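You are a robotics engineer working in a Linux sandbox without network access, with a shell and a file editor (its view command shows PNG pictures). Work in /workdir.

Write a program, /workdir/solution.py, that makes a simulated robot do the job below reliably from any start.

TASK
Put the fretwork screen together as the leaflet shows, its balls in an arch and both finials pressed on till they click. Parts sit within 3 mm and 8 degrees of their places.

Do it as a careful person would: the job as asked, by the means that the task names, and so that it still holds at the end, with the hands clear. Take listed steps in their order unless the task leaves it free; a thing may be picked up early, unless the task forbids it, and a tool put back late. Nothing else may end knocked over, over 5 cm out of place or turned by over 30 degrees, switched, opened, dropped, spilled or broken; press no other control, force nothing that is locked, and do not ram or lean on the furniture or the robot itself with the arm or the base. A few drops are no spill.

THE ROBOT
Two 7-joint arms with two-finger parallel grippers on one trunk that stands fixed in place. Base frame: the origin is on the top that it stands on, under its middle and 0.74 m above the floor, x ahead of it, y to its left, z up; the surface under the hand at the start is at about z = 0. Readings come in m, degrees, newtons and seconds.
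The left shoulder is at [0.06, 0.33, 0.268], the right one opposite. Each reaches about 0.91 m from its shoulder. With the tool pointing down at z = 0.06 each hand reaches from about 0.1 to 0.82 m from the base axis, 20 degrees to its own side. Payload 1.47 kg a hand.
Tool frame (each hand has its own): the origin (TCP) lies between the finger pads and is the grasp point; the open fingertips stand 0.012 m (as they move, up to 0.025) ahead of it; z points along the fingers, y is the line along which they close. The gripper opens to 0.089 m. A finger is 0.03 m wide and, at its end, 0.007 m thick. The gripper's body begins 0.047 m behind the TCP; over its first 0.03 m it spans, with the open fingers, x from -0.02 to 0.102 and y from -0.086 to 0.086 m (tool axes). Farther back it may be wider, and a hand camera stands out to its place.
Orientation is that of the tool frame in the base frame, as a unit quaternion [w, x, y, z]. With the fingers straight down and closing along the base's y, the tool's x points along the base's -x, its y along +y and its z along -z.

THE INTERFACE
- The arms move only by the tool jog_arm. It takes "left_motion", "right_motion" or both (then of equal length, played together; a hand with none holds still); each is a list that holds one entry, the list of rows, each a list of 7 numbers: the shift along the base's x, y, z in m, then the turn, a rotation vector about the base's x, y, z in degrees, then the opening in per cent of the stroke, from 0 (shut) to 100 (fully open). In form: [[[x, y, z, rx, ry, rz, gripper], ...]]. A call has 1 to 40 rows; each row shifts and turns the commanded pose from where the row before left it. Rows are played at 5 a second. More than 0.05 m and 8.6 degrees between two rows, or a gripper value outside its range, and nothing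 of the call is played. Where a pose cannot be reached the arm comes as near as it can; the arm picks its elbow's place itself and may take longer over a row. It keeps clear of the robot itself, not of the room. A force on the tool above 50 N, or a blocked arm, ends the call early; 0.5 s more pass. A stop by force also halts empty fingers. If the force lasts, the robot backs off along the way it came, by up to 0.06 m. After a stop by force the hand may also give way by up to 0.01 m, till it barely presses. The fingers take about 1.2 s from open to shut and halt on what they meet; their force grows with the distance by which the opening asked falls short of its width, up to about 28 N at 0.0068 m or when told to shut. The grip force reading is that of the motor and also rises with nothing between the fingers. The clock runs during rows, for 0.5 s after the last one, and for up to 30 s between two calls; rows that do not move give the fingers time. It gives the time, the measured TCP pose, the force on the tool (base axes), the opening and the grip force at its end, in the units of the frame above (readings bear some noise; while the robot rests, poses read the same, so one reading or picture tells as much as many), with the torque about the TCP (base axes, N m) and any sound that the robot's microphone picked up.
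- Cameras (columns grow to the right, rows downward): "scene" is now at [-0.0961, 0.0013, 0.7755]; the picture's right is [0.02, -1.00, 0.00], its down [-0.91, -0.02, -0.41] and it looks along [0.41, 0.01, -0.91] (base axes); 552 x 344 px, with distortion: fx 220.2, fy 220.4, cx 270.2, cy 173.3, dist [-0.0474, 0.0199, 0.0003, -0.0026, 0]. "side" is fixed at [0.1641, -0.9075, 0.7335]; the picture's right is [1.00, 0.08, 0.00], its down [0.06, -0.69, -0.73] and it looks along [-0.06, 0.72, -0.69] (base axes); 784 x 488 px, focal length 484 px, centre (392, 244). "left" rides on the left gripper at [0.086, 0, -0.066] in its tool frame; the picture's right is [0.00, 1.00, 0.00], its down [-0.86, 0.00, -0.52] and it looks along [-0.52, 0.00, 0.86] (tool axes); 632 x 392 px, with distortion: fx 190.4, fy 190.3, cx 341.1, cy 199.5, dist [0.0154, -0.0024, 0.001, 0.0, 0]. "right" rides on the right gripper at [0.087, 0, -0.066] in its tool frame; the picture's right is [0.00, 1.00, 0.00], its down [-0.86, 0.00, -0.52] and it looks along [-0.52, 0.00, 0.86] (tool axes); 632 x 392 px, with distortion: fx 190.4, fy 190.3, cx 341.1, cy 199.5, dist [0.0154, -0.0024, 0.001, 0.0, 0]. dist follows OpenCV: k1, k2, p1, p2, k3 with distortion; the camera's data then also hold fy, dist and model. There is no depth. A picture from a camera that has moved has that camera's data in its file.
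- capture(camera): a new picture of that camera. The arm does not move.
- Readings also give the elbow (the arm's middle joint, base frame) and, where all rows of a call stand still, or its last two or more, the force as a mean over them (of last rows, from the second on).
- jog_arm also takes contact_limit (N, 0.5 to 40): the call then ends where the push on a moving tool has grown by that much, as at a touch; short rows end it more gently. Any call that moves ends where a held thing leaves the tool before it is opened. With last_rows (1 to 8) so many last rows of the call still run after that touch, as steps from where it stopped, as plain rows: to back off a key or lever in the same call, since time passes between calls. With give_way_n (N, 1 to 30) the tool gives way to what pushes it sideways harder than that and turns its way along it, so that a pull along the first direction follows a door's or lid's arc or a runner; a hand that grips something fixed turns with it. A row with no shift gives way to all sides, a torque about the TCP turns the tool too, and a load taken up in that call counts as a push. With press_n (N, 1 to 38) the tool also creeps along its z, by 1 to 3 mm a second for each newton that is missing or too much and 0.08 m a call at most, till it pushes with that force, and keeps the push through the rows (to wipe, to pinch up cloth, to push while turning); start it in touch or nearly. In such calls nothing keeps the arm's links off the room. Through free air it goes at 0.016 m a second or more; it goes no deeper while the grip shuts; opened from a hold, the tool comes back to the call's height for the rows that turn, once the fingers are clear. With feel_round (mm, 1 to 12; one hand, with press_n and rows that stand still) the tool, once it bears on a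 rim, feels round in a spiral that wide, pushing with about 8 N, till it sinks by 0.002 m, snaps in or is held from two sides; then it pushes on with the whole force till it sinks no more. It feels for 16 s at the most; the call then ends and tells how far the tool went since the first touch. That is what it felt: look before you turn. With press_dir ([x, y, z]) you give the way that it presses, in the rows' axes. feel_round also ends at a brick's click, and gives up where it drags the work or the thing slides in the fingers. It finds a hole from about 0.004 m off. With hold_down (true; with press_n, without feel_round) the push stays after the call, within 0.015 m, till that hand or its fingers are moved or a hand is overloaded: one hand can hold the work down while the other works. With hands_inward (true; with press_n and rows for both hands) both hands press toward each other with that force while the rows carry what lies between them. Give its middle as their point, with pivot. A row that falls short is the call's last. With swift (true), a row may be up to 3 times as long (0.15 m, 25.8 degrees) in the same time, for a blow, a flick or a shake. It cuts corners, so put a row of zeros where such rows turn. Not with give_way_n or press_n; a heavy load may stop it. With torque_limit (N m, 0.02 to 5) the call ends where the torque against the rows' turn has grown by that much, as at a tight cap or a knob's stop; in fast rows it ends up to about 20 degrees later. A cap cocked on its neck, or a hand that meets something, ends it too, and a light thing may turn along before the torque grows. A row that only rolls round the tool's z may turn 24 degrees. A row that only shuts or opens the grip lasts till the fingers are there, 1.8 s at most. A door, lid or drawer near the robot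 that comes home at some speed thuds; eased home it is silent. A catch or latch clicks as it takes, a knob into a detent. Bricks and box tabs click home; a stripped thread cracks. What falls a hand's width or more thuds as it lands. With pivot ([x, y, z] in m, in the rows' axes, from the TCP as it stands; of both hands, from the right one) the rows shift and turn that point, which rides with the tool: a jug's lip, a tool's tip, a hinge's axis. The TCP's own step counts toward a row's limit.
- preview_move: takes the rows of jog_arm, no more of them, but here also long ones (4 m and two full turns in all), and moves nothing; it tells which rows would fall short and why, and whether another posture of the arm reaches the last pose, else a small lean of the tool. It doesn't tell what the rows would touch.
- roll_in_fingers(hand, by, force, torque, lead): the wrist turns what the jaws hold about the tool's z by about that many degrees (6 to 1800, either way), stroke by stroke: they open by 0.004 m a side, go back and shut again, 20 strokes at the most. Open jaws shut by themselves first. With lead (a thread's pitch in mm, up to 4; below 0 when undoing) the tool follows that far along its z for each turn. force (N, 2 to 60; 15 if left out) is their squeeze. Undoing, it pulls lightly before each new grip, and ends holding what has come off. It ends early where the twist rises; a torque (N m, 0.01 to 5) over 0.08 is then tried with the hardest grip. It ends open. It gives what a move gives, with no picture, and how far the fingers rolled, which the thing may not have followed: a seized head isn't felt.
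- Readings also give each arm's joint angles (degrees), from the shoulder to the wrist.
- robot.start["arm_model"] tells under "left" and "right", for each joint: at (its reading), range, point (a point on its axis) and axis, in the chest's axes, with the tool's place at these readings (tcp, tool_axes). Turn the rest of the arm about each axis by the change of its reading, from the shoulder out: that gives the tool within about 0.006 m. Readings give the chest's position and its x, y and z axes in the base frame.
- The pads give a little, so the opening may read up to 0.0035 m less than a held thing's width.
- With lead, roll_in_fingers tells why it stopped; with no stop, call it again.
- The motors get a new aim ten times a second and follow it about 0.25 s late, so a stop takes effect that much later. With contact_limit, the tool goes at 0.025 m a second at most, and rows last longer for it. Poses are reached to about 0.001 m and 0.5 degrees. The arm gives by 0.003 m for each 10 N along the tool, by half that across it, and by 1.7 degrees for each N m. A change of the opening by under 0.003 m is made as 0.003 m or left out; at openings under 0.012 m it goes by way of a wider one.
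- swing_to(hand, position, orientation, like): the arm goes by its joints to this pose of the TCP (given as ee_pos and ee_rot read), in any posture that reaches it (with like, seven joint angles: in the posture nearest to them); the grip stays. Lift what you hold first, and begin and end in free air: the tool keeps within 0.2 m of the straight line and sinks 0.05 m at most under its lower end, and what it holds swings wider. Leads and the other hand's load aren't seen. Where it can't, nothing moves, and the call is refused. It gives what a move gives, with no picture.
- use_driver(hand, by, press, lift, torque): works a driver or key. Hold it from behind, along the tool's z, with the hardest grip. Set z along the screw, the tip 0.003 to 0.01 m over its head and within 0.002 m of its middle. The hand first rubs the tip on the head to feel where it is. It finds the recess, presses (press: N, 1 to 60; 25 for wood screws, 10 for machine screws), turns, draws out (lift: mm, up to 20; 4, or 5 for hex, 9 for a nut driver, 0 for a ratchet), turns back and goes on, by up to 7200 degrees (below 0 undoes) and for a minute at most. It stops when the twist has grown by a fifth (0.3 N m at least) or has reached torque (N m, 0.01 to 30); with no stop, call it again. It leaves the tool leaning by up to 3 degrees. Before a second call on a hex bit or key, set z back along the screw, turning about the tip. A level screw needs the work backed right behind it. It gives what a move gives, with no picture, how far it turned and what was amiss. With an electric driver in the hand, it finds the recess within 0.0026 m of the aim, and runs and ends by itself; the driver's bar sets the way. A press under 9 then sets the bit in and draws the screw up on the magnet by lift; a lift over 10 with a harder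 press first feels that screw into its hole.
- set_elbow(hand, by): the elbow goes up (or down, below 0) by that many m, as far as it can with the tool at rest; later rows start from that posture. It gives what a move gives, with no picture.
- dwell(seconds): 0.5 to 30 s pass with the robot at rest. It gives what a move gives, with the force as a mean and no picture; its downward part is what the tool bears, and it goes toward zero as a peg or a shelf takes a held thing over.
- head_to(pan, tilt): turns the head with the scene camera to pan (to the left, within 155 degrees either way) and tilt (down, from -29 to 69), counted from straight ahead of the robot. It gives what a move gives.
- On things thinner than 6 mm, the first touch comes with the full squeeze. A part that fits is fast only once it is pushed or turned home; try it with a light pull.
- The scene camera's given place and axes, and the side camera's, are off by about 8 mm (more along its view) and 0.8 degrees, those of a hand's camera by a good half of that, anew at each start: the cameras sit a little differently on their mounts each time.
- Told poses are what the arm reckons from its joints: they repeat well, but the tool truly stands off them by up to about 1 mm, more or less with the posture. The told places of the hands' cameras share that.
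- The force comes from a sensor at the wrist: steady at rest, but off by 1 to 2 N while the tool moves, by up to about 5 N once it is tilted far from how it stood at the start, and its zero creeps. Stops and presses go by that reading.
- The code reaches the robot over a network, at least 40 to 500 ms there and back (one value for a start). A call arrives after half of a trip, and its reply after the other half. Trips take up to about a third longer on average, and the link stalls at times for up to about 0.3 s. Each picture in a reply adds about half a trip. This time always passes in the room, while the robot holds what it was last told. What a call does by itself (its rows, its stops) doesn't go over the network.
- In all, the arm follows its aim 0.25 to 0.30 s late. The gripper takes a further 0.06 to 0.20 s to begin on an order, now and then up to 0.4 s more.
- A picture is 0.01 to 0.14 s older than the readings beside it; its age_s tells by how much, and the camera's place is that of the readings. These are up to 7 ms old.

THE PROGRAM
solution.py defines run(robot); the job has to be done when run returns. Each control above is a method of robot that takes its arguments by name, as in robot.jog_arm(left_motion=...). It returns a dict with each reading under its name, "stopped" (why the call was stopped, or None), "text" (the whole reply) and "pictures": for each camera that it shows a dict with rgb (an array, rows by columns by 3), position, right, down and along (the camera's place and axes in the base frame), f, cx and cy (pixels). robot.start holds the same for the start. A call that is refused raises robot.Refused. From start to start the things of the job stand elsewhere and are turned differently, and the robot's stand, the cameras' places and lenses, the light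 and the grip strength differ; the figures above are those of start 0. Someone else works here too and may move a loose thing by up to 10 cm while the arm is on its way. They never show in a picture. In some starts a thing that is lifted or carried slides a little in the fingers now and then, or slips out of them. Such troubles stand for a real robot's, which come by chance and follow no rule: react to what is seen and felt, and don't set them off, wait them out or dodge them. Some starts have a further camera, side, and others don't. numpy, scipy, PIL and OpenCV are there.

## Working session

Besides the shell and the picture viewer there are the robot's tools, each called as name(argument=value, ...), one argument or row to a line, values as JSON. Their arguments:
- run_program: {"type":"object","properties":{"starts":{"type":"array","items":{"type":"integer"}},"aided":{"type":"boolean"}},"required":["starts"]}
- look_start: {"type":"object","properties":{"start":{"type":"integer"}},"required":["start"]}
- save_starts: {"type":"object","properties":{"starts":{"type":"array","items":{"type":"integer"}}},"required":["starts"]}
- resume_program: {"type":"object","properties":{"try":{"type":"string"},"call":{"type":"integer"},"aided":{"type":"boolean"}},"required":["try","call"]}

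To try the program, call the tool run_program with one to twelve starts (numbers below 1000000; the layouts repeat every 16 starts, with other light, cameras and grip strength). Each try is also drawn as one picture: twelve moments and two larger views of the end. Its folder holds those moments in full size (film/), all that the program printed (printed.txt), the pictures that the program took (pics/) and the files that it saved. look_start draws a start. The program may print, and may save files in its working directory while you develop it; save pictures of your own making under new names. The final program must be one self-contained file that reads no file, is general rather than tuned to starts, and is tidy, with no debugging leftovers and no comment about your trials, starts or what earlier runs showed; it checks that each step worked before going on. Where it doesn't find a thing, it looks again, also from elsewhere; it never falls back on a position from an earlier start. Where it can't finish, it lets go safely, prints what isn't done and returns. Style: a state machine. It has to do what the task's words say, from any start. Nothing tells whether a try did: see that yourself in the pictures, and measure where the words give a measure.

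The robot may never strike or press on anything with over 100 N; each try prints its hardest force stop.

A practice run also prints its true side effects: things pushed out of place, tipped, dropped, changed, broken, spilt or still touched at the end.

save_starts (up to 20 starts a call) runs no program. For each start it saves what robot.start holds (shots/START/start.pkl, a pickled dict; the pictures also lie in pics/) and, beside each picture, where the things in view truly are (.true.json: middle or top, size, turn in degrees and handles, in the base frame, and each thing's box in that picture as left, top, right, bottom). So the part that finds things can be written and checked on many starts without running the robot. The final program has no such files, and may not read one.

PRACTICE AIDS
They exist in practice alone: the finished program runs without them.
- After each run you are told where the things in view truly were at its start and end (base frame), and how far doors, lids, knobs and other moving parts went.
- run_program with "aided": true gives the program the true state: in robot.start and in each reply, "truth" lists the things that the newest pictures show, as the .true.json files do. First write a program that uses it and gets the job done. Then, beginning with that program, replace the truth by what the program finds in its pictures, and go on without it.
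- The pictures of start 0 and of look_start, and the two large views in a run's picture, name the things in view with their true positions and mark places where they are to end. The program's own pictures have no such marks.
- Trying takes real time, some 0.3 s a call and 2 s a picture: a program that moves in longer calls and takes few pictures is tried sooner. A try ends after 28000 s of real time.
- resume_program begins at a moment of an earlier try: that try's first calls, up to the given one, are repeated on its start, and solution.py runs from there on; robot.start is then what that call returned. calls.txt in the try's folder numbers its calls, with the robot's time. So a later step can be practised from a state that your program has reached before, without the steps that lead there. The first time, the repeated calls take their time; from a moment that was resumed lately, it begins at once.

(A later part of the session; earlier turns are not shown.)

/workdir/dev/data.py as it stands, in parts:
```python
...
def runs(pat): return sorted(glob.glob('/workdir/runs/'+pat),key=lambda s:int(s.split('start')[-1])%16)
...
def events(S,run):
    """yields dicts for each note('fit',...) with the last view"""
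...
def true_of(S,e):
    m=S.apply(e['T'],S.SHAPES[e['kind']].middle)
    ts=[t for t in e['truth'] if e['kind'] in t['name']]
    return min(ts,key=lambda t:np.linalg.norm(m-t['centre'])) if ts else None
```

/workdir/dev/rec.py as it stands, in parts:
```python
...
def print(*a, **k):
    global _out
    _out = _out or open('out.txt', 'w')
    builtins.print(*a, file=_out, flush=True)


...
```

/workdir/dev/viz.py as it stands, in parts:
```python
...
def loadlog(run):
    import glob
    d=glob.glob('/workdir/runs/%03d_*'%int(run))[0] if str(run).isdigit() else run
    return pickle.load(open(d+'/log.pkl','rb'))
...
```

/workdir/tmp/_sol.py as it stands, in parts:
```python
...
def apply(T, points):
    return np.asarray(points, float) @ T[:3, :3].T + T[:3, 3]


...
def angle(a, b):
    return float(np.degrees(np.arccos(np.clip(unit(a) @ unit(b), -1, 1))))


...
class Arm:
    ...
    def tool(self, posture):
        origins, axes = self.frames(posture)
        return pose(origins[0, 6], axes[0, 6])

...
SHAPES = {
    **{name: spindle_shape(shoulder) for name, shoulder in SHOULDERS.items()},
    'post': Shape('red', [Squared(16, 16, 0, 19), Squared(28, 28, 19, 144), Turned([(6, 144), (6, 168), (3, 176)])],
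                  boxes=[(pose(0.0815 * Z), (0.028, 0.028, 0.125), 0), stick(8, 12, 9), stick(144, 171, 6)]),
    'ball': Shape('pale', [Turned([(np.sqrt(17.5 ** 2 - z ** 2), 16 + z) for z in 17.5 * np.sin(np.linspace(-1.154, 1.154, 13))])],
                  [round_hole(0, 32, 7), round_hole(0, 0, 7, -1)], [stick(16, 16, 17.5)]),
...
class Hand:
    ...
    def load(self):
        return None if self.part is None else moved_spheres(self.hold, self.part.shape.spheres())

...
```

```bash
cd /workdir && sed -n '/== choose/,$p' runs/012_start14/out.txt | grep -v '^== ' | cut -c1-260 | grep -v stopped: | sed -n '36,200p'
```

```text
left_elbow: [0.1001, 0.2681, 0.556]
right_ee_pos: [0.0228, -0.3224, 1.0507]
right_ee_rot: [0.094, 0.482, -0.051, 0.87]
right_wrist_force: [-0.4, -0.8, -0.9]
right_mean force: [-0.52, -0.77, -0.89]
right_torque: [-0.11, -0.08, 0.09]
right_finger_gap: 0.0888
right_grasp_force: 0.0
right_joint angles: [-11.9, -47.3, 0.1, 55.6, -0.3, 49.7, 0.0]
right_elbow: [-0.116, -0.2929, 0.5049]
left joints allow a turn about the tool's z of: [200.0, -190.0]
the left tool went since the first touch: [0.0045, -0.0001, -0.0014]
chest position: [0.0, -0.0, 0.268]
chest axes: [[1.0, 0.0, 0.0], [0.0, 1.0, 0.0], [0.0, 0.0, 1.0]]
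head pan, tilt: [0.1, 66.1]
   lowered: short -0.0021 lateral [ 4.7 -1. ] force [-5.6  3.4  7.3]
   check q0.49 n103 off [0.3 0.2 0.3]
   take low spindle left style (0, 0) cost 53 opening 0.034 yaw -30 q [ -6. -43.  -3. 157.  -2.  66. -37.]
   sight low spindle q0.75 n144 moved [-0.5  0.4 -0.1] turned [ 0.1  0.  -1.6]
   sight low spindle q0.74 n287 moved [-0.5  0.4 -0.3] turned [-0.2  0.  -0.2]
   hold low spindle still q0.57 q0.59 n119 gap 0.0118 moved [-0.1 -0.4  0.1] turned [ 0.1 -0.5  0. ]
   set low spindle cost 0 drop 0.000 tool z [ 0.  0. -1.] x [-0.5  -0.87 -0.  ] q [ 43. -31.  21. 151.  13.  59. -66.]
   hold low spindle still q0.50 q0.54 n129 gap 0.0118 moved [-0.2 -0.4 -0.6] turned [-0.1  0.2  0. ]
   rail q0.93 n82 moved [ 0.6  0.8 -0.1] turned [-0.03  0.    0.03]
   lowered: short -0.0007 lateral [ 0.1 -0.6] force [0.  0.4 0.4]
   check q0.61 n142 off [ 0.9  0.7 -0.1]
   take middle spindle left style (0, 0) cost 51 opening 0.034 yaw 15 q [-19. -72.  -7. 168.  -6.  84.  -6.]
   sight middle spindle q0.79 n134 moved [ 0.2 -0.1 -0.1] turned [-0.  -0.1  0.6]
   sight middle spindle q0.74 n258 moved [-0.1 -0.2 -0.1] turned [ 0.1 -0.2  0.3]
   hold middle spindle still q0.57 q0.66 n116 gap 0.0118 moved [-0.2 -0.5 -0.4] turned [ 0.2 -0.7  0. ]
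   set middle spindle cost 0 drop -0.000 tool z [ 0. -0. -1.] x [ 0. -1.  0.] q [ 18. -28.  47. 143.  24.  59. -40.]
   hold middle spindle still q0.26 q0.35 n127 gap 0.0118 moved [ 0.1 -0.6 10. ] turned [ 0.1 18.4 -0. ]
   rail q0.84 n49 moved [-0. -0.  0.] turned [-0.   -0.   -0.07]
   lowered: short -0.0013 lateral [ 0.8 -0.2] force [-0.2  0.3  0.5]
   check q0.27 n85 off [-0.1  0.4  0.2]
   take post left style (-15, 0) cost 114 opening 0.050 yaw -60 q [ -1. -43.  -6. 159.  11.  58. -71.]
   sight post q0.66 n117 moved [-0.  0.  0.] turned [-0.3 -0.1  1.3]
   sight post q0.70 n229 moved [-0.2 -0.2 -0.4] turned [ 0.  -0.   0.8]
   hold post still q0.42 q0.68 n105 gap 0.0281 moved [-0.8 -0.4 -1. ] turned [ 0.3 -0.5  0. ]
   SLID
   set post cost 0 drop 0.000 tool z [-0.   -0.27 -0.96] x [ 0.   -0.96  0.27] q [ 19.  16.  59. 119. -16.  39.  -4.]
   hold post still q0.59 q0.62 n102 gap 0.0281 moved [-0.2 -0.1 -0.9] turned [0.1 0.6 0. ]
   rail q0.82 n21 moved [ 0.   0.1 -0. ] turned [ 0.   -0.    0.02]
   RIM 0.0179
clock: 354.3
left_ee_pos: [0.1901, -0.2066, 0.1433]
left_ee_rot: [0.094, 0.701, -0.701, 0.094]
left_wrist_force: [0.0, 0.4, 0.4]
left_mean force: [0.25, 1.4, 3.56]
left_torque: [-0.02, 0.04, -0.02]
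left_finger_gap: 0.0281
left_grasp_force: 27.4
left_joint angles: [24.2, 20.5, 53.2, 120.4, -21.9, 33.8, 0.3]
left_elbow: [0.1629, 0.2381, 0.5319]
right_ee_pos: [0.0228, -0.3224, 1.0506]
right_ee_rot: [0.094, 0.482, -0.051, 0.87]
right_wrist_force: [-0.3, -0.9, -0.6]
right_mean force: [-0.49, -0.77, -0.65]
right_torque: [-0.11, -0.04, 0.1]
right_finger_gap: 0.0888
right_grasp_force: 0.0
right_joint angles: [-11.9, -47.3, 0.1, 55.6, -0.3, 49.7, 0.0]
right_elbow: [-0.116, -0.2929, 0.5049]
left joints allow a turn about the tool's z of: [20.0, -190.0]
the left tool went since the first touch: [0.0003, -0.0007, -0.0173]
chest position: [0.0, -0.0, 0.268]
chest axes: [[1.0, 0.0, 0.0], [0.0, 1.0, 0.0], [0.0, 0.0, 1.0]]
head pan, tilt: [0.1, 66.1]
stopped in row 5 (left hand): it sank and bears again, or is held from two sides; the commanded pose is now the measured one
   lowered: short 0.0005 lateral [ 0.2 -1.6] force [0.  0.4 0.4]
   check q0.65 n116 off [-0.2 -0.2 -1. ]
   take post left style (0, 0) cost 57 opening 0.050 yaw -58 q [ -9. -50. -14. 160. -12.  70. -73.]
   sight post q0.86 n115 moved [0.4 0.7 0.1] turned [-0.3 -0.1 -0. ]
   sight post q0.85 n224 moved [-0.  -0.  -0.1] turned [-0.2 -0.1  0. ]
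   hold post still q0.72 q0.74 n108 gap 0.0281 moved [-0.5 -0.5 -1. ] turned [-0.  -0.2 -0. ]
   set post cost 0 drop -0.000 tool z [ 0. -0. -1.] x [ 0. -1.  0.] q [ 30. -47.  28. 158.  22.  66. -49.]
   hold post still q0.68 q0.71 n108 gap 0.0281 moved [-0.6 -0.5 -1.2] turned [-0.  -0.6 -0. ]
   rail q0.83 n37 moved [ 0.3 -0.  -0. ] turned [-0.    0.   -0.07]
   lowered: short -0.0001 lateral [-0.2 -0.2] force [-0.3  0.3  0.5]
   check q0.83 n94 off [ 0.5  0.3 -1.4]
   take ball right style (15, 0) cost 165 opening 0.057 yaw -90 q [ -12.  -10.    1.  157. -156.  -37. -121.]
   sight ball q0.82 n71 moved [-1.5 -2.8  1.1] turned [1.5 0.6 0.4]
   sight ball q0.73 n135 moved [-0.1  1.  -1.8] turned [-0.2 -0.2  0. ]
   hold ball still q0.56 q0.73 n61 gap 0.0348 moved [0.4 0.7 0.2] turned [ 0.3 -0.2  0.3]
   SLID
   set ball cost 9 drop 0.000 tool z [-0.07  0.25 -0.97] x [ 0.26 -0.93 -0.26] q [  -1.  -16.   45.  130. -151.  -57.  -77.]
   hold ball still q0.77 q0.76 n61 gap 0.0348 moved [ 0.3  0.2 -0.3] turned [-0.2 -0.6 -0.3]
   rail q0.30 n7 moved [ 1.  0. -0.] turned [ 0.    0.   -0.02]
   bearer q0.56 n118 tip moved [1.3 0.9 0. ]
   lowered: short 0.0018 lateral [-0.2 -0.5] force [ 0.  -0.2 -0.1]
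   check q0.83 n48 off [ 1.5 -0.3  1.8]
   take ball right style (0, 0) cost 104 opening 0.057 yaw 180 q [-106.  -15.   85.  144. -149.  -41.  -45.]
   sight ball q0.88 n79 moved [-1.1 -0.4  1.2] turned [-3.9  1.2 -0.4]
   sight ball q0.75 n151 moved [-0.3 -0.1 -0.5] turned [-0.4 -1.  -0.3]
   hold ball still q0.44 q0.75 n65 gap 0.0348 moved [ 0.5  0.9 -0.2] turned [ 0.6 -1.1  0.2]
   SLID
   set ball cost 85 drop 0.016 tool z [ 0.01 -0.02 -1.  ] x [ 0.72 -0.7   0.02] q [ -47.  -28.   97.  110. -152.  -69.  -96.]
   hold ball still q0.72 q0.71 n63 gap 0.0348 moved [0.  0.1 0. ] turned [-0.5  0.   0.1]
   rail q0.54 n14 moved [ 1.1 -0.3 -0.1] turned [-0.01  0.    0.04]
   bearer q0.67 n134 tip moved [ 0.4 -0.5 -0. ]
   lowered: short -0.0021 lateral [0.1 0.4] force [ 0.1 -0.4 -0.2]
   check q0.83 n61 off [ 2.  -0.7 -0.2]
   take ball right style (15, 0) cost 133 opening 0.057 yaw -166 q [ -55.    1.   10.  144. -153.  -33.  -82.]
   sight ball q0.89 n81 moved [-1.4 -1.   0.8] turned [-2.1 -2.1 -0.3]
   sight ball q0.80 n156 moved [ 0.3  0.  -0.5] turned [ 0.1 -2.3 -1.3]
   hold ball still q0.60 q0.73 n56 gap 0.0344 moved [0.1 0.2 0.4] turned [ 1.6 -1.1 -1. ]
   SLID
   set ball cost 46 drop 0.016 tool z [-0.15  0.19 -0.97] x [ 0.48 -0.84 -0.24] q [ -10.  -20.   43.  136. -149.  -64. -103.]
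   hold ball still q0.65 q0.76 n58 gap 0.0344 moved [ 0.4  0.6 -0.3] turned [-1.2 -0.1  0.5]
   rail q0.33 n8 moved [ 0.9  0.  -0. ] turned [0.   0.   0.03]
   bearer q0.65 n138 tip moved [ 0.8 -0.1 -0. ]
   lowered: short 0.0003 lateral [0.5 0.1] force [ 0.1 -0.2  0.8]
   check q0.95 n63 off [ 1.2 -0.6  1.2]
   take ball right style (0, 0) cost 144 opening 0.057 yaw -150 q [ -13.   20.  -33.  120. -162.  -45.  -88.]
   sight ball q0.92 n82 moved [-1.7 -1.2  1.7] turned [-1.8 -0.2  0.1]
   sight ball q0.79 n158 moved [-0.3 -0.1 -0.2] turned [ 1.3 -2.7 -0.2]
   hold ball still q0.25 q0.49 n65 gap 0.0348 moved [0.3 0.6 0.7] turned [ 1.6 -1.2  0. ]
   SLID
   set ball cost 77 drop 0.036 tool z [-0.03 -0.   -1.  ] x [-0.49 -0.87  0.02] q [ 105.   22.  -46.   98. -161.  -68.   -7.]
   hold ball still q0.45 q0.58 n63 gap 0.0348 moved [-0.8  0.1  2.5] turned [-0.4  5.3  0.5]
   rail q0.29 n9 moved [0.5 0.  0. ] turned [ 0.   0.  -0.1]
   bearer q0.58 n138 tip moved [ 0.3 -0.1  0. ]
   lowered: short -0.0007 lateral [-0.3 -0.5] force [ 0.  -0.3 -0.4]
   check q0.93 n63 off [-0.5 -0.   1.7]
   take ball right style (15, 0) cost 166 opening 0.057 yaw 74 q [  32.   22.  -90.  140. -152.  -35.   27.]
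   sight ball q0.88 n78 moved [0.1 0.9 0.7] turned [-2.2  1.7 -0. ]
   sight ball q0.85 n139 moved [-0.  -0.2 -0.3] turned [ 0.8 -1.8  0.3]
   hold ball still q0.42 q0.75 n60 gap 0.0348 moved [ 0.2  0.8 -1.4] turned [ 0.7 -2.7  0.1]
   SLID
   set ball cost 108 drop 0.052 tool z [ 0.09  0.19 -0.98] x [-0.48 -0.85 -0.21] q [ 153.   52. -140.  151. -136.  -72.  -72.]
   hold ball still q0.54 q0.63 n60 gap 0.0348 moved [0.2 0.1 0.6] turned [0.5 2.  0. ]
   rail q0.26 n9 moved [ 0.1  0.7 -0. ] turned [-0.   -0.   -0.05]
   bearer q0.41 n142 tip moved [-1.3  0.6 -0. ]
   lowered: short -0.0016 lateral [-0.   0.1] force [ 0.4 -1.  -0.5]
   check q0.83 n59 off [-0.8  0.3  0.7]
   take top rail left style (0, 0) cost 46 opening 0.058 yaw -92 q [ 32.   2.  22. 141.  -1.  37. -38.]
   sight top rail q0.91 n200 moved [ 0.9 -0.4 -0.1] turned [-0.   0.  -0.2]
   sight top rail q0.80 n384 moved [ 0.   0.2 -0.1] turned [-0.  0.  0.]
   hold top rail still q0.48 q0.62 n180 gap 0.0359 moved [-1.1 -0.4 -0.2] turned [-0.   0.1 -0. ]
   set top rail cost 0 drop 0.000 tool z [ 0. -0. -1.] x [ 0. -1.  0.] q [ 38. -15.  31. 129.   9.  64. -26.]
   hold top rail still q0.47 q0.56 n178 gap 0.0359 moved [-1.6 -0.4  0.3] turned [-0.  -0.5  0.1]
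   rail q0.00 n0 moved [0. 0. 0.] turned [0. 0. 0.]
   lowered: short -0.0002 lateral [-0.1 -0.6] force [0.  1.  0.4]
   check q0.90 n191 off [-0.3 -0.4 -0.6]
   take finial right style (-90, 0) cost 204 opening 0.048 yaw -119 q [-53. -24.  -0. 163.  11.  45.  58.]
   sight finial q0.57 n60 moved [-0.8  0.9 -0.3] turned [-4.1  2.1 -0.3]
   sight finial q0.52 n124 moved [-0.3 -0.2 -0.4] turned [ 0.6 -1.3  1.1]
   hold finial still q0.42 q0.71 n40 gap 0.0252 moved [0.2 0.5 0.7] turned [ 0.1 -1.8 -1. ]
   SLID
   set finial cost 37 drop 0.004 tool z [-0.87  0.49  0.03] x [ 0.04 -0.    1.  ] q [  19.   26.   22.  121.   68.   97. -143.]
   hold finial still q0.76 q0.78 n44 gap 0.0252 moved [-0.   0.2 -0. ] turned [0.  1.6 0.2]
   rail q0.00 n0 moved [0. 0. 0.] turned [0. 0. 0.]
   bearer q0.22 n43 tip moved [ 1.9  1.3 -0. ]
   lowered: short -0.0003 lateral [-0.1 -0.1] force [ 0.4 -0.3 -0.2]
   press: q0.96 moved [1.8 0.1 1.3]
   pressing 0.21011669225259022 [ 0.3 -0.1  0.3] opped in row 10 (right hand): the force on the tool changed by as much as was asked; the commanded pose now lies on the row's line, as far along as the tool got
   pressing 0.21001669225259023 [ 0.  -0.5  2.8] t the tool's z of: [310.0, -30.0] chest position: [0.0, -0.0, 0.268] chest axes: [[1.0, 0.0, 0.0], [0.0, 1.0, 0.0], [0.0, 0.0, 1.0]] head pan, tilt: [0.1, 66.1]
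   pressing 0.2099166922525902 [-0.1 -0.1  4.7] t the tool's z of: [310.0, -30.0] chest position: [0.0, -0.0, 0.268] chest axes: [[1.0, 0.0, 0.0], [0.0, 1.0, 0.0], [0.0, 0.0, 1.0]] head pan, tilt: [0.1, 66.1]
   pressing 0.2098166922525902 [-0.5 -1.   6.3] t the tool's z of: [310.0, -30.0] chest position: [0.0, -0.0, 0.268] chest axes: [[1.0, 0.0, 0.0], [0.0, 1.0, 0.0], [0.0, 0.0, 1.0]] head pan, tilt: [0.1, 66.1]
   pressing 0.2097166922525902 [-0.2 -1.2  9.3] ool's z of: [310.0, -30.0] chest position: [0.0, -0.0, 0.268] chest axes: [[1.0, 0.0, 0.0001], [0.0, 1.0, 0.0], [-0.0001, 0.0, 1.0]] head pan, tilt: [0.1, 66.1]
   pressing 0.2097166922525902 [-0.7 -1.1 11.1] ool's z of: [310.0, -30.0] chest position: [0.0, -0.0, 0.268] chest axes: [[1.0, 0.0, 0.0001], [0.0, 1.0, 0.0], [-0.0001, 0.0, 1.0]] head pan, tilt: [0.1, 66.1]
   pressing 0.2093166922525902 [-0.6 -0.8 11.9] ool's z of: [310.0, -30.0] chest position: [0.0, -0.0, 0.268] chest axes: [[1.0, 0.0, 0.0001], [0.0, 1.0, 0.0], [-0.0001, 0.0, 1.0]] head pan, tilt: [0.1, 66.1]
   pressing 0.2087166922525902 [-0.8 -1.8 15.4]  -30.0] chest position: [0.0, -0.0, 0.268] chest axes: [[1.0, 0.0, 0.0001], [0.0, 1.0, 0.0001], [-0.0001, -0.0001, 1.0]] head pan, tilt: [0.1, 66.1] heard: snap
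   pressing 0.2087166922525902 [-1.1 -2.4 17.7]  of: [310.0, -30.0] chest position: [0.0, -0.0, 0.268] chest axes: [[1.0, 0.0, 0.0001], [0.0, 1.0, 0.0001], [-0.0001, -0.0001, 1.0]] head pan, tilt: [0.1, 66.1]
   pressing 0.2087166922525902 [-1.  -2.5 19.6]  of: [310.0, -30.0] chest position: [0.0, -0.0, 0.268] chest axes: [[1.0, 0.0, 0.0001], [0.0, 1.0, 0.0001], [-0.0001, -0.0001, 1.0]] head pan, tilt: [0.1, 66.1]
```

```bash
cd /workdir && for s in 9 1 10; do echo "--- $s"; tail -32 runs/012_start$s/out.txt | cut -c1-420 | grep -v 'elbow\|joint\|right_\|chest'; done
```

```text
--- 9
   hold high spindle still q0.46 q0.47 n110 gap 0.0121 moved [-0.2  0.4 -0.6] turned [ 0.   0.4 -0. ]
   rail q0.91 n197 moved [ 0.1  0.4 -0.1] turned [0.03 0.01 0.06]
   stopped: stopped in row 6 (left hand): the force on the tool changed by as much as was asked; the commanded pose now lies on the row's line, as far along as the tool got [ 0.1907 -0.1012  0.1615] [0.5 0.4 0.6]
   RIM 0.0194
clock: 165.6
left_ee_pos: [0.185, -0.1016, 0.1601]
left_ee_rot: [-0.014, -0.262, 0.965, -0.01]
left_wrist_force: [0.7, -3.1, 8.3]
left_mean force: [0.32, 0.83, 7.52]
left_torque: [-0.39, 0.02, 0.01]
left_finger_gap: 0.0121
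left_grasp_force: 25.3
the left tool went since the first touch: [-0.006, 0.0002, -0.0012]
head pan, tilt: [0.1, 66.0]
   lowered: short 0.0180 lateral [-6.1 -0.8] force [ 0.7 -3.1  8.3]
Setback: the high spindle stopped 0.018 m short of its place
== recover ('high spindle', np.float64(0.0)) clock 166.9 cpu 39 call 82
end 166.9
--- 1
   hold middle spindle still q0.49 q0.54 n123 gap 0.0120 moved [0.3 0.5 0.6] turned [0.  1.3 0. ]
   rail q0.92 n124 moved [-0.4  0.  -0.1] turned [ 0.02 -0.   -0.08]
   stopped: stopped in row 6 (left hand): the force on the tool changed by as much as was asked; the commanded pose now lies on the row's line, as far along as the tool got [ 0.1874 -0.0997  0.161 ] [0.  0.3 0.4]
   RIM 0.0181
clock: 270.5
left_ee_pos: [0.1811, -0.0993, 0.1596]
left_ee_rot: [0.008, 0.259, 0.966, 0.004]
left_wrist_force: [2.7, 1.6, 6.5]
left_mean force: [0.92, 0.77, 7.69]
left_torque: [0.14, -0.38, -0.01]
left_finger_gap: 0.012
left_grasp_force: 27.8
the left tool went since the first touch: [-0.0068, 0.0007, -0.0013]
head pan, tilt: [-0.1, 66.0]
   lowered: short 0.0167 lateral [-6.2  0. ] force [2.7 1.6 6.5]
Setback: the middle spindle stopped 0.017 m short of its place
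== recover ('middle spindle', np.float64(-0.05)) clock 271.8 cpu 46 call 142
end 271.8
--- 10
== check ('middle spindle', np.float64(-0.05)) clock 271.6 cpu 44 call 142
   check q0.54 n135 off [ 0.4 -0.3 -1. ]
== choose ('middle spindle', np.float64(-0.05)) clock 271.6 cpu 44 call 143
== fetch ('middle spindle', np.float64(0.05)) clock 271.6 cpu 45 call 143
   take middle spindle left style (0, 0) cost 51 opening 0.034 yaw -150 q [  11.  -49.  -30.  156.  -24.   71. -152.]
   sight middle spindle q0.81 n137 moved [ 0.9  0.9 -0.1] turned [-0.2 -0.1  0.9]
   sight middle spindle q0.79 n275 moved [ 0.3  0.4 -0.1] turned [-0.1  0.   2. ]
   hold middle spindle still q0.54 q0.62 n126 gap 0.0119 moved [0.  0.7 0.8] turned [-0.1  0.1  0. ]
== place ('middle spindle', np.float64(0.05)) clock 289.1 cpu 46 call 153
   set middle spindle cost 0 drop 0.000 tool z [ 0.  0. -1.] x [-0. -1. -0.] q [  1. -42.  60. 142.  39.  68. -54.]
   hold middle spindle still q0.14 q0.27 n130 gap 0.0119 moved [0.2 0.6 5.5] turned [-0.2 18.2  0. ]
   rail q0.64 n51 moved [-0.6  0.  -0.1] turned [-0.   -0.    0.04]
   lowered: short -0.0005 lateral [ 0.7 -0.6] force [-0.5  0.8  3.7]
== check ('middle spindle', np.float64(0.05)) clock 306.6 cpu 47 call 160
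   check q0.26 n96 off [-0.9  0.5  0.7]
== choose ('middle spindle', np.float64(0.05)) clock 306.6 cpu 47 call 161
== fetch ('post', np.float64(-0.155)) clock 306.6 cpu 47 call 161
   take post left style (-15, 0) cost 114 opening 0.050 yaw -109 q [  -6.  -38.    6.  154.   19.   70. -118.]
   sight post q0.83 n118 moved [ 0.5  0.4 -0.1] turned [-0.1  0.2 -0.5]
   sight post q0.81 n233 moved [ 0.1  0.3 -0.3] turned [ 0.  -0.1 -0.3]
   hold post still q0.66 q0.75 n109 gap 0.0281 moved [-0.1  1.2 -0.4] turned [0.1 0.2 0. ]
== place ('post', np.float64(-0.155)) clock 322.9 cpu 48 call 171
   set post cost 0 drop 0.000 tool z [-0.   -0.26 -0.97] x [-0.   -0.97  0.26] q [ 34.  11.  43. 119.  -6.  38. -10.]
   hold post still q0.52 q0.61 n112 gap 0.0281 moved [ 0.2  1.2 -0.5] turned [0.1 0.6 0.1]
   rail q0.44 n37 moved [ 0.2 -0.1 -0. ] turned [ 0.01 -0.   -0.01]
   lowered: short -0.0002 lateral [ 0.2 -0.7] force [-0.7  0.5  3.1]
== check ('post', np.float64(-0.155)) clock 338.6 cpu 48 call 179
   check q0.74 n118 off [ 0.1  0.2 -0.7]
== choose ('post', np.float64(-0.155)) clock 338.6 cpu 48 call 180
Setback: no part
== recover ('post', np.float64(-0.155)) clock 338.6 cpu 48 call 180
end 338.6
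```

View /workdir/runs/012_start14/film.png

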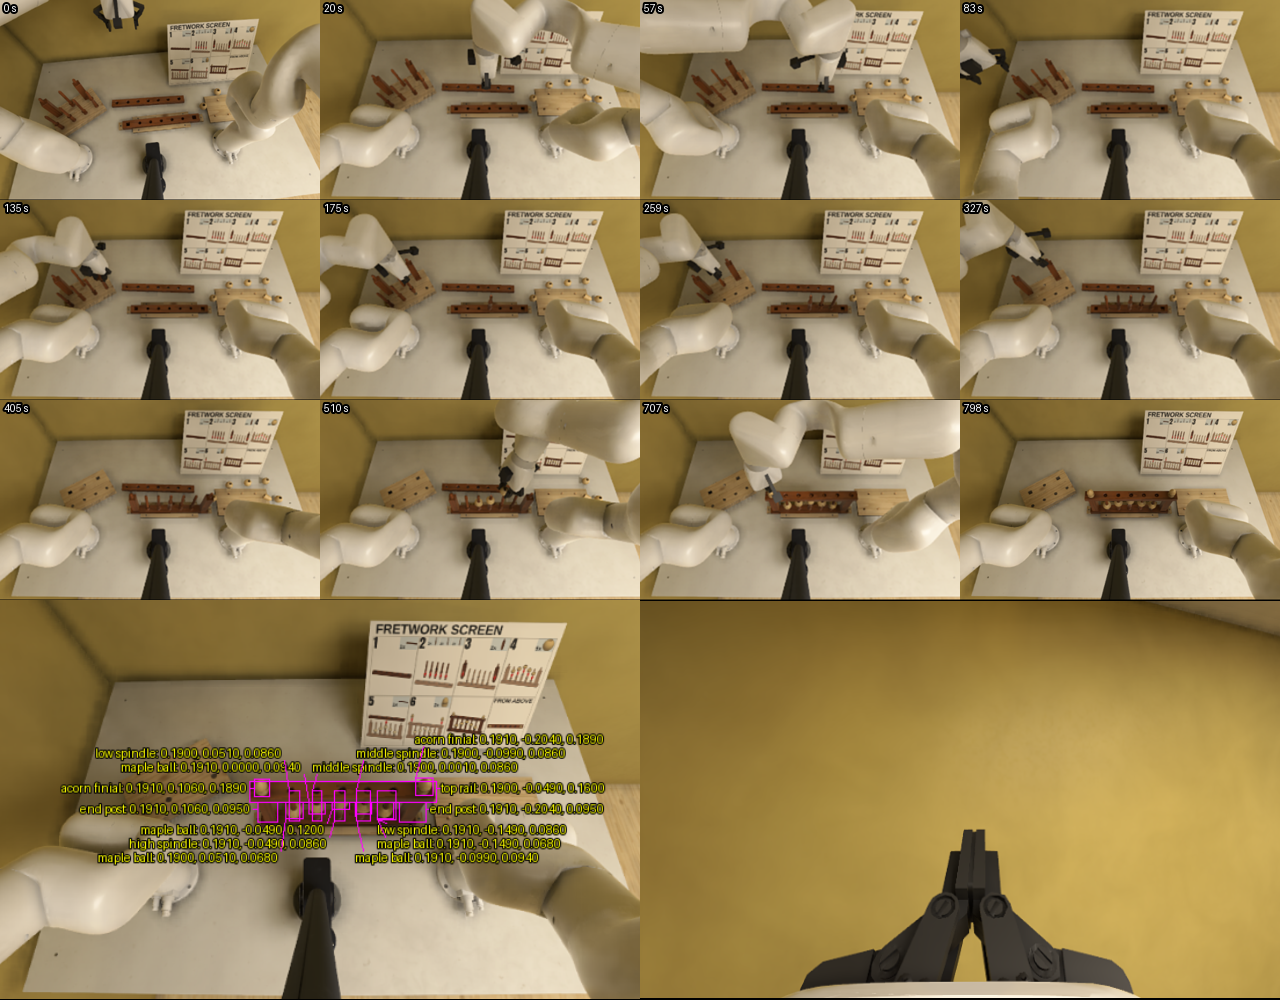

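```bash
cd /workdir && grep -A60 'press: q' runs/012_start14/out.txt | grep pressing | awk '{print $2,$3,$4,$5,$6,$(NF-1),$NF}' | tail -24; cat > tmp/h.py <<'EOF'
import sys; sys.path.insert(0,'/workdir/dev')
from data import *
S=build.load()
log=loadlog('/workdir/runs/012_start14')
for n,kw,r in log:
    if isinstance(r,dict) and 'snap' in r.get('text',''): print([(k,v) for k,v in r.items() if 'snap' in str(v) and k!='text'], list(r.keys())); break
for n,kw,r in log:
    if isinstance(r,dict) and r.get('truth') and n=='capture': last=r['truth']
print(last[:3])
import collections
print(collections.Counter(str(r.get('heard')) for n,kw,r in log if isinstance(r,dict)))
EOF
python3 tmp/h.py
```

```text
0.2087166922525902 [-1.1 -2.4 17.7] of: [0.1, 66.1]
0.2087166922525902 [-1. -2.5 19.6] of: [0.1, 66.1]
0.20861669225259022 [-1.6 -3.1 22.9] of: [0.1, 66.1]
0.20851669225259023 [-1.5 -2.7 24.5] of: [0.1, 66.1]
0.20851669225259023 [-1.2 -3.5 27.5] of: [0.1, 66.1]
0.20851669225259023 [-1.8 -3. 28.9] of: [0.1, 66.1]
0.20861669225259022 [-1.4 -3.5 31.9] of: [0.1, 66.1]
0.20861669225259022 [-1.4 -3.7 33.5] of: [0.1, 66.1]
0.21011669225259022 [ 0.4 -0.5 0.3] tool got
0.2099166922525902 [ 0.7 -0.8 3.8] [0.1, 66.1]
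0.2098166922525902 [ 0.2 -1. 5.4] [0.1, 66.1]
0.2097166922525902 [ 0.8 -1. 6.7] [0.1, 66.1]
0.2094166922525902 [ 0. -0.6 9.9] [0.1, 66.1]
0.2092166922525902 [ 0.2 -0.3 11.5] [0.1, 66.1]
0.20841669225259019 [-0.6 -1.7 13.2] -330.0] heard: snap
0.2083166922525902 [-0.6 -1.9 16. ] [0.1, 66.1]
0.20851669225259023 [-1.4 -2.6 18.1] of: [0.1, 66.1]
0.20851669225259023 [-0.9 -3.6 21.6] of: [0.1, 66.1]
0.20841669225259019 [-1.7 -4.1 23.6] of: [0.1, 66.1]
0.20841669225259019 [-1.9 -2.8 26.4] of: [0.1, 66.1]
0.2083166922525902 [-1.7 -3.7 28.5] of: [0.1, 66.1]
0.2082166922525902 [-2.1 -5.2 32.3] of: [0.1, 66.1]
0.2082166922525902 [-2. -6.2 34.1] [100.0, [0.1, 66.1]
0.20841669225259019 [-2.3 -7.6 37.8] [100.0, [0.1, 66.1]
[('heard', 'snap')] ['stopped', 'text', 'clock', 'left_ee_pos', 'left_ee_rot', 'left_wrist_force', 'left_torque', 'left_finger_gap', 'left_grasp_force', 'left_joint angles', 'left_elbow', 'right_ee_pos', 'right_ee_rot', 'right_wrist_force', 'right_torque', 'right_finger_gap', 'right_grasp_force', 'right_joint angles', 'right_elbow', "right joints allow a turn about the tool's z of", 'chest position', 'chest axes', 'head pan, tilt', 'heard', 'truth', 'pictures']
[{'name': 'low spindle', 'centre': [0.191, -0.149, 0.086], 'size': [0.02, 0.02, 0.157], 'yaw': -102.0, 'tilt': 0, 'foot_top_z': [0.007, 0.164]}, {'name': 'maple ball', 'centre': [0.191, -0.049, 0.12], 'size': [0.035, 0.035, 0.032], 'yaw': -8.0, 'tilt': 0, 'foot_top_z': [0.104, 0.136]}, {'name': 'middle spindle', 'centre': [0.19, 0.001, 0.086], 'size': [0.02, 0.02, 0.157], 'yaw': -164.0, 'tilt': 0, 'foot_top_z': [0.007, 0.164]}]
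Counter({'None': 434, 'snap': 2})
```

```bash
cd /workdir && cat > dev/holds.py <<'EOF'
import sys; sys.path.insert(0,'/workdir/dev')
from data import *
S=build.load()
for run in runs(sys.argv[1]):
    print(run)
    for e in events(S,run):
        if e['tag'] not in('hold','sight') or not any(k in e['kind'] for k in sys.argv[2].split(',')): continue
        t=true_of(S,e)
        if not t: print(e['call'],e['tag'],e['kind'],'no truth'); continue
        R=e['view'].tool[:3,:3]; sh=S.SHAPES[e['kind']]
        out=[]
        for T in (e['T'],)+tuple(e['extra'][:1]):
            err=1000*(S.apply(T,sh.middle)-t['centre'])@R
            out.append('%s tilt %.1f'%(np.round(err,1),S.angle(T[:3,2],S.Z)))
        print(e['call'],e['tag'],e['kind'],' | '.join(out),'true tilt',t['tilt'])
EOF
python3 dev/holds.py '012_start*' spindle,post; grep -n 'RIM\|== place' runs/012_start*/out.txt | cut -c1-120
```

```text
/workdir/runs/012_start1
67 sight high spindle [-1.7 -0.3  0.6] tilt 0.2 true tilt 0
69 sight high spindle [-2.4 -0.6  0.6] tilt 0.1 true tilt 0
74 hold high spindle [-3.1  0.2  1. ] tilt 1.2 | [-4.6 -0.5 -0.3] tilt 0.4 true tilt 0
77 hold high spindle [-1.5  1.   2.1] tilt 0.4 | [-1.7  0.8  2.3] tilt 0.1 true tilt 1
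88 sight low spindle [-1.   1.1  0.9] tilt 0.1 true tilt 0
90 sight low spindle [-1.2  0.8  0.7] tilt 0.0 true tilt 0
93 hold low spindle [-2.8  0.6  0.6] tilt 0.7 | [-3.6  0.1  0.2] tilt 0.2 true tilt 0
96 hold low spindle [-3.   0.4  1. ] tilt 0.6 | [-2.7  0.1  0.9] tilt 0.3 true tilt 1
107 sight low spindle [-1.4 -0.4  1. ] tilt 0.2 true tilt 0
109 sight low spindle [-1.8 -0.4  0.9] tilt 0.1 true tilt 0
113 hold low spindle [-3.  -0.5  1.5] tilt 0.8 | [-4.  -1.3  0.7] tilt 0.2 true tilt 0
116 hold low spindle [-1.2  1.5  1.9] tilt 1.2 | [-2.5  0.6  1.1] tilt 0.2 true tilt 0
127 sight middle spindle [-1.8  0.1  1. ] tilt 0.1 true tilt 0
129 sight middle spindle [-2.2 -0.1  1. ] tilt 0.1 true tilt 0
133 hold middle spindle [-3.1 -0.5  1.6] tilt 1.2 | [-4.4 -1.1  0.9] tilt 0.2 true tilt 0
136 hold middle spindle [-0.2 -0.3  2.3] tilt 1.5 | [-1.7 -0.9  1.7] tilt 0.2 true tilt 0
/workdir/runs/012_start9
67 sight high spindle [-0.4  0.9  0.8] tilt 0.2 true tilt 0
69 sight high spindle [-0.8  1.   1.2] tilt 0.2 true tilt 0
73 hold high spindle [ 0.5  1.1 -0.9] tilt 1.3 | [2.2 1.2 0.2] tilt 0.1 true tilt 0
76 hold high spindle [-1.1  0.2 -1.4] tilt 0.4 | [-1.2 -0.3 -0.9] tilt 0.1 true tilt 1
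/workdir/runs/012_start10
67 sight high spindle [-1.5 -1.   0.9] tilt 0.3 true tilt 0
69 sight high spindle [-2.4 -0.9  1.2] tilt 0.2 true tilt 0
73 hold high spindle [-3.6 -0.3  1.1] tilt 0.1 | [-3.6 -1.5  0.6] tilt 0.1 true tilt 0
76 hold high spindle [-2.8  1.5  0.9] tilt 1.2 | [-3.5 -0.1  0.7] tilt 0.3 true tilt 0
87 sight low spindle [-1.8  0.   1.1] tilt 0.1 true tilt 0
89 sight low spindle [-2.1  0.1  1.4] tilt 0.1 true tilt 0
93 hold low spindle [-2.8 -0.7  1.8] tilt 0.4 | [-2.6 -1.8  1.2] tilt 0.2 true tilt 0
96 hold low spindle [-3.1 -0.3 -0.4] tilt 1.0 | [-2.8 -0.9 -1. ] tilt 0.6 true tilt 1
107 sight low spindle [-0.1 -1.4  0.9] tilt 0.2 true tilt 0
109 sight low spindle [-0.6 -1.1  1.2] tilt 0.2 true tilt 0
113 hold low spindle [-2.  -0.7  2.6] tilt 1.1 | [-1.6 -1.6  1.1] tilt 0.3 true tilt 0
116 hold low spindle [-2.3  0.8  0.7] tilt 0.8 | [-2.6 -0.5  0.5] tilt 0.3 true tilt 0
127 sight middle spindle [-1.8 -0.3  1.2] tilt 0.3 true tilt 0
129 sight middle spindle [-2.3 -0.3  1.4] tilt 0.2 true tilt 0
133 hold middle spindle [-2.7 -0.6  1.8] tilt 0.5 | [-3.2 -1.6  0.8] tilt 0.2 true tilt 0
136 hold middle spindle [-5.8  0.9 11.5] tilt 5.9 | [-0.9  0.4  2.1] tilt 0.1 true tilt 0
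147 sight middle spindle [-1.2  0.5  1.3] tilt 0.1 true tilt 0
149 sight middle spindle [-1.7  0.7  1.4] tilt 0.1 true tilt 0
153 hold middle spindle [-1.7  0.4  2.1] tilt 0.3 | [-1.8 -0.4  1.4] tilt 0.3 true tilt 0
156 hold middle spindle [13.1 -0.2  4. ] tilt 18.4 | [-2.6 -1.   1. ] tilt 0.2 true tilt 0
165 sight post [-0.7  0.5 -0. ] tilt 0.3 true tilt 0
167 sight post [-1.1  0.5  0.2] tilt 0.2 true tilt 0
171 hold post [-1.7  0.8  0. ] tilt 0.5 | [-1.8 -0.3  0.4] tilt 0.3 true tilt 0
174 hold post [-0.9  0.  -0.7] tilt 0.4 | [-1.5 -1.1 -0.4] tilt 0.1 true tilt 0
/workdir/runs/012_start14
67 sight high spindle [-0.2  0.8  0.9] tilt 0.2 true tilt 0
69 sight high spindle [-0.7  1.   1.3] tilt 0.3 true tilt 0
73 hold high spindle [-1.3  1.   0.1] tilt 0.6 | [-0.5  1.4  0.7] tilt 0.6 true tilt 0
76 hold high spindle [-0.9 -0.1  0.5] tilt 0.4 | [-0.8  0.2  1. ] tilt 0.2 true tilt 0
87 sight low spindle [-0.   0.5  0.8] tilt 0.3 true tilt 0
89 sight low spindle [-0.2  0.8  1. ] tilt 0.3 true tilt 0
93 hold low spindle [0.3 0.5 0. ] tilt 0.3 | [0.5 1.2 0.5] tilt 0.2 true tilt 0
96 hold low spindle [-2.8 -0.3  8.9] tilt 5.6 | [ 2.   0.8 -0.9] tilt 0.1 true tilt 0
106 sight middle spindle [-0.1  1.1  1.1] tilt 0.3 true tilt 0
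108 sight middle spindle [-0.5  1.   1.3] tilt 0.2 true tilt 0
112 hold middle spindle [-0.4  1.   0.2] tilt 1.0 | [0.2 1.5 0.7] tilt 0.7 true tilt 1
115 hold middle spindle [-5.7 -0.9 10.6] tilt 7.5 | [0.8 0.5 1.6] tilt 0.2 true tilt 0
127 sight low spindle [-0.3  1.1  0.9] tilt 0.3 true tilt 0
129 sight low spindle [-0.9  1.   1.2] tilt 0.1 true tilt 0
133 hold low spindle [-0.5  0.7  0.5] tilt 0.6 | [0.  1.2 0.5] tilt 0.2 true tilt 0
136 hold low spindle [ 0.5 -0.4  0.4] tilt 0.6 | [0.6 0.  1.1] tilt 0.4 true tilt 0
147 sight middle spindle [-1.5  1.   1.6] tilt 0.2 true tilt 0
149 sight middle spindle [-1.6  1.1  1.7] tilt 0.2 true tilt 0
154 hold middle spindle [-1.4  0.8  0.6] tilt 0.8 | [-0.6  1.4  1. ] tilt 0.3 true tilt 0
157 hold middle spindle [16.7  0.6  8.5] tilt 18.2 | [0.9 1.3 1. ] tilt 0.2 true tilt 0
168 sight post [ 0.8 -0.1 -0.1] tilt 0.2 true tilt 0
170 sight post [0.8 0.2 0.3] tilt 0.2 true tilt 0
174 hold post [0.8 0.6 0. ] tilt 0.4 | [2.  1.3 1.1] tilt 0.2 true tilt 0
177 hold post [ 1.2 -0.2 -1. ] tilt 0.5 | [ 1.  -0.1 -0.3] tilt 0.3 true tilt 0
189 sight post [-0.5 -0.3  0.2] tilt 0.3 true tilt 0
191 sight post [-0.5 -0.3  0.3] tilt 0.4 true tilt 0
195 hold post [ 0.6  0.4 -0.7] tilt 0.1 | [1.2 0.8 0.4] tilt 0.3 true tilt 0
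198 hold post [-0.3  0.4 -0.6] tilt 0.8 | [0.7 0.9 0.6] tilt 0.3 true tilt 0
runs/012_start1/out.txt:37:== place ('high spindle', np.float64(0.0)) clock 139.5 cpu 36 call 74
runs/012_start1/out.txt:50:== place ('low spindle', np.float64(-0.1)) clock 170.6 cpu 39 call 93
runs/012_start1/out.txt:64:== place ('low spindle', np.float64(0.1)) clock 206.3 cpu 42 call 113
runs/012_start1/out.txt:78:== place ('middle spindle', np.float64(-0.05)) clock 239.1 cpu 45 call 133
runs/012_start1/out.txt:83:   RIM 0.0181
runs/012_start10/out.txt:32:== place ('high spindle', np.float64(0.0)) clock 142.3 cpu 35 call 73
runs/012_start10/out.txt:45:== place ('low spindle', np.float64(-0.1)) clock 176.3 cpu 38 call 93
runs/012_start10/out.txt:59:== place ('low spindle', np.float64(0.1)) clock 214.1 cpu 40 call 113
runs/012_start10/out.txt:74:== place ('middle spindle', np.float64(-0.05)) clock 250.6 cpu 43 call 133
runs/012_start10/out.txt:87:== place ('middle spindle', np.float64(0.05)) clock 289.1 cpu 46 call 153
runs/012_start10/out.txt:100:== place ('post', np.float64(-0.155)) clock 322.9 cpu 48 call 171
runs/012_start14/out.txt:34:== place ('high spindle', np.float64(0.0)) clock 140.3 cpu 38 call 73
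runs/012_start14/out.txt:48:== place ('low spindle', np.float64(-0.1)) clock 175.2 cpu 41 call 93
runs/012_start14/out.txt:62:== place ('middle spindle', np.float64(-0.05)) clock 211.1 cpu 44 call 112
runs/012_start14/out.txt:67:   RIM 0.0178
runs/012_start14/out.txt:101:== place ('low spindle', np.float64(0.1)) clock 265.1 cpu 47 call 133
runs/012_start14/out.txt:115:== place ('middle spindle', np.float64(0.05)) clock 301.2 cpu 50 call 154
runs/012_start14/out.txt:130:== place ('post', np.float64(-0.155)) clock 337.0 cpu 52 call 174
runs/012_start14/out.txt:135:   RIM 0.0179
runs/012_start14/out.txt:171:== place ('post', np.float64(0.155)) clock 375.4 cpu 54 call 195
runs/012_start14/out.txt:186:== place ('ball', np.float64(0.0)) clock 420.1 cpu 57 call 220
runs/012_start14/out.txt:202:== place ('ball', np.float64(0.05)) clock 459.0 cpu 59 call 241
runs/012_start14/out.txt:217:== place ('ball', np.float64(-0.05)) clock 503.6 cpu 63 call 262
runs/012_start14/out.txt:232:== place ('ball', np.float64(0.1)) clock 545.9 cpu 66 call 283
runs/012_start14/out.txt:247:== place ('ball', np.float64(-0.1)) clock 589.6 cpu 70 call 306
runs/012_start14/out.txt:261:== place ('top rail', np.float64(0.0)) clock 639.7 cpu 72 call 330
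runs/012_start14/out.txt:276:== place ('finial', np.float64(0.155)) clock 681.1 cpu 73 call 352
runs/012_start14/out.txt:309:== place ('finial', np.float64(-0.155)) clock 747.3 cpu 76 call 397
runs/012_start9/out.txt:36:== place ('high spindle', np.float64(0.0)) clock 135.8 cpu 38 call 73
runs/012_start9/out.txt:41:   RIM 0.0194
```

```bash
cd /workdir && sed -n '76,86p;176,186p;196,204p' runs/012_start14/calls.txt | cut -c1-200; grep -n 'lowered\|== ' runs/012_start14/out.txt | sed -n 1,12p | cut -c1-150
```

```text
76 146.0 s capture
77 147.8 s jog_arm
78 148.9 s jog_arm
79 150.1 s jog_arm
80 153.9 s jog_arm
81 155.8 s jog_arm
82 158.1 s jog_arm
83 158.2 s capture
84 161.1 s jog_arm
85 164.5 s jog_arm
86 165.4 s jog_arm
176 345.3 s jog_arm
177 345.4 s capture
178 347.2 s jog_arm
179 348.4 s jog_arm
180 349.5 s jog_arm
181 351.3 s jog_arm
182 354.3 s jog_arm
183 355.9 s jog_arm
184 358.0 s jog_arm
185 358.1 s capture
186 360.2 s jog_arm
196 379.5 s jog_arm
197 380.5 s jog_arm
198 380.6 s capture
199 382.5 s jog_arm
200 383.6 s jog_arm
201 384.7 s jog_arm
202 388.3 s jog_arm
203 389.8 s jog_arm
204 391.9 s jog_arm
1:== orient None clock 0.0 cpu 0 call 0
2:== survey None clock 13.1 cpu 2 call 8
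28:== choose None clock 95.4 cpu 36 call 63
29:== fetch ('high spindle', np.float64(0.0)) clock 95.4 cpu 37 call 63
34:== place ('high spindle', np.float64(0.0)) clock 140.3 cpu 38 call 73
39:   lowered: short -0.0006 lateral [-0.  -0.1] force [0.  0.5 0.4]
40:== check ('high spindle', np.float64(0.0)) clock 158.1 cpu 38 call 82
42:== choose ('high spindle', np.float64(0.0)) clock 158.1 cpu 38 call 83
43:== fetch ('low spindle', np.float64(-0.1)) clock 158.1 cpu 40 call 83
48:== place ('low spindle', np.float64(-0.1)) clock 175.2 cpu 41 call 93
53:   lowered: short 0.0002 lateral [-0.3  0.5] force [-0.3 -0.4  0.3]
54:== check ('low spindle', np.float64(-0.1)) clock 193.9 cpu 42 call 101
```

```bash
cd /workdir && cat > dev/e7.py <<'EOF'
import numpy as np
from scipy.spatial.transform import Rotation
def run(robot):
    r=robot.start
    def P(r): return np.array(r['left_ee_pos'])
    R=Rotation.from_quat(np.roll(r['left_ee_rot'],-1)).as_matrix()
    home=P(r); cur=[r]
    def go(T,pace,**k):
        d=T-P(cur[0]); n=max(1,int(np.ceil(np.linalg.norm(d)/pace)))
        rows=[[*map(float,d/n),0,0,0,0]]*n
        if not k: rows=rows+[[0,0,0,0,0,0,0]]
        cur[0]=robot.jog_arm(left_motion=[rows],**k); return cur[0]
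    up=np.array([0,0,1.])
    for ax in (0,1):
        for off in (1,-1,2,-2,3,-3,4,-4):
            o=R[:,ax]*off/1000*[1,1,0]
            go(home+up*0.024,0.006)
            go(home+up*0.024+o,0.01); go(home+up*0.024+o,0.01)
            p0=P(cur[0])
            q=go(home+o-up*0.002,0.002,contact_limit=14)
            print('xy'[ax],off,'real',np.round(1000*(p0-home)@R,1)[:2],'short %.1f'%(1000*(P(q)-home)[2]),np.round(1000*(P(q)-home)@R,1)[:2],q['left_wrist_force'],bool(q['stopped']))
            if (P(q)-home)[2]>0.009:
                go(home+up*0.024+o,0.01); go(home+up*0.024,0.01)
                go(home,0.002,contact_limit=14)
            go(home,0.01)
            if abs((P(cur[0])-home)[2])>0.003: print('not reseated'); return
EOF
cp dev/e7.py solution.py
```

```text
(no output)
```

resume_program(
  try="012_start14",
  call=80,
  aided=true,
)

```text
start 14: the program ran to its end; ended at 192 s after 23 calls; force stops 0; side effects: fw spindle2 is still touched; picture: runs/013_start14/film.png
truly, at the start (base frame, m): low spindle middle [0.268, 0.306, 0.086], turned -58.0 degrees; maple ball middle [0.246, -0.263, 0.016], turned -23.0 degrees; middle spindle middle [0.205, 0.408, 0.086], turned -58.0 degrees; maple ball middle [0.24, -0.584, 0.016], turned 72.0 degrees; high spindle middle [0.299, 0.255, 0.086], turned -58.0 degrees; maple ball middle [0.331, -0.451, 0.016], turned 135.0 degrees; middle spindle middle [0.236, 0.357, 0.086], turned -58.0 degrees; maple ball middle [0.318, -0.354, 0.016], turned -136.0 degrees; low spindle middle [0.316, 0.371, 0.086], turned -58.0 degrees; maple ball middle [0.34, -0.546, 0.016], turned 25.0 degrees; end post middle [0.276, 0.434, 0.095], turned -58.0 degrees; end post middle [0.355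, 0.307, 0.095], turned -58.0 degrees; top rail middle [0.305, 0.003, 0.009], turned -92.0 degrees; acorn finial middle [0.243, -0.528, 0.024], turned -54.0 degrees; acorn finial middle [0.173, -0.582, 0.012], turned -170.0 degrees; peg board middle [0.23, -0.41, 0.011], turned -90.0 degrees
truly, at the end (base frame, m): low spindle middle [0.268, 0.306, 0.086], turned -58.0 degrees; maple ball middle [0.246, -0.263, 0.016], turned -23.0 degrees; middle spindle middle [0.205, 0.408, 0.086], turned -58.0 degrees; maple ball middle [0.24, -0.584, 0.016], turned 72.0 degrees; high spindle middle [0.191, -0.051, 0.086], turned -176.0 degrees; maple ball middle [0.331, -0.451, 0.016], turned 135.0 degrees; middle spindle middle [0.236, 0.357, 0.086], turned -58.0 degrees; maple ball middle [0.318, -0.354, 0.016], turned -136.0 degrees; low spindle middle [0.316, 0.371, 0.086], turned -58.0 degrees; maple ball middle [0.34, -0.546, 0.016], turned 25.0 degrees; end post middle [0.276, 0.434, 0.095], turned -58.0 degrees; end post middle [0.355, 0.307, 0.095], turned -58.0 degrees; top rail middle [0.305, 0.003, 0.009], turned -92.0 degrees; acorn finial middle [0.243, -0.528, 0.024], turned -54.0 degrees; acorn finial middle [0.173, -0.582, 0.012], turned -170.0 degrees; bottom rail middle [0.191, -0.049, 0.013], turned -90.0 degrees
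x 1 real [1.1 0.1] short -0.1 [ 1.1 -0.3] [-0.2, 1.8, 5.1] False
x -1 real [-1.3 -0.1] short -0.3 [-0.9 -0.2] [-0.4, 1.4, 3.9] False
x 2 real [ 1.5 -0.8] short 0.2 [ 1.5 -0.5] [-0.6, 2.3, 6.6] False
x -2 real [-1.8  0.1] short 21.3 [-0.8 -0.8] [-0.3, 0.1, 0.3] True
not reseated
```

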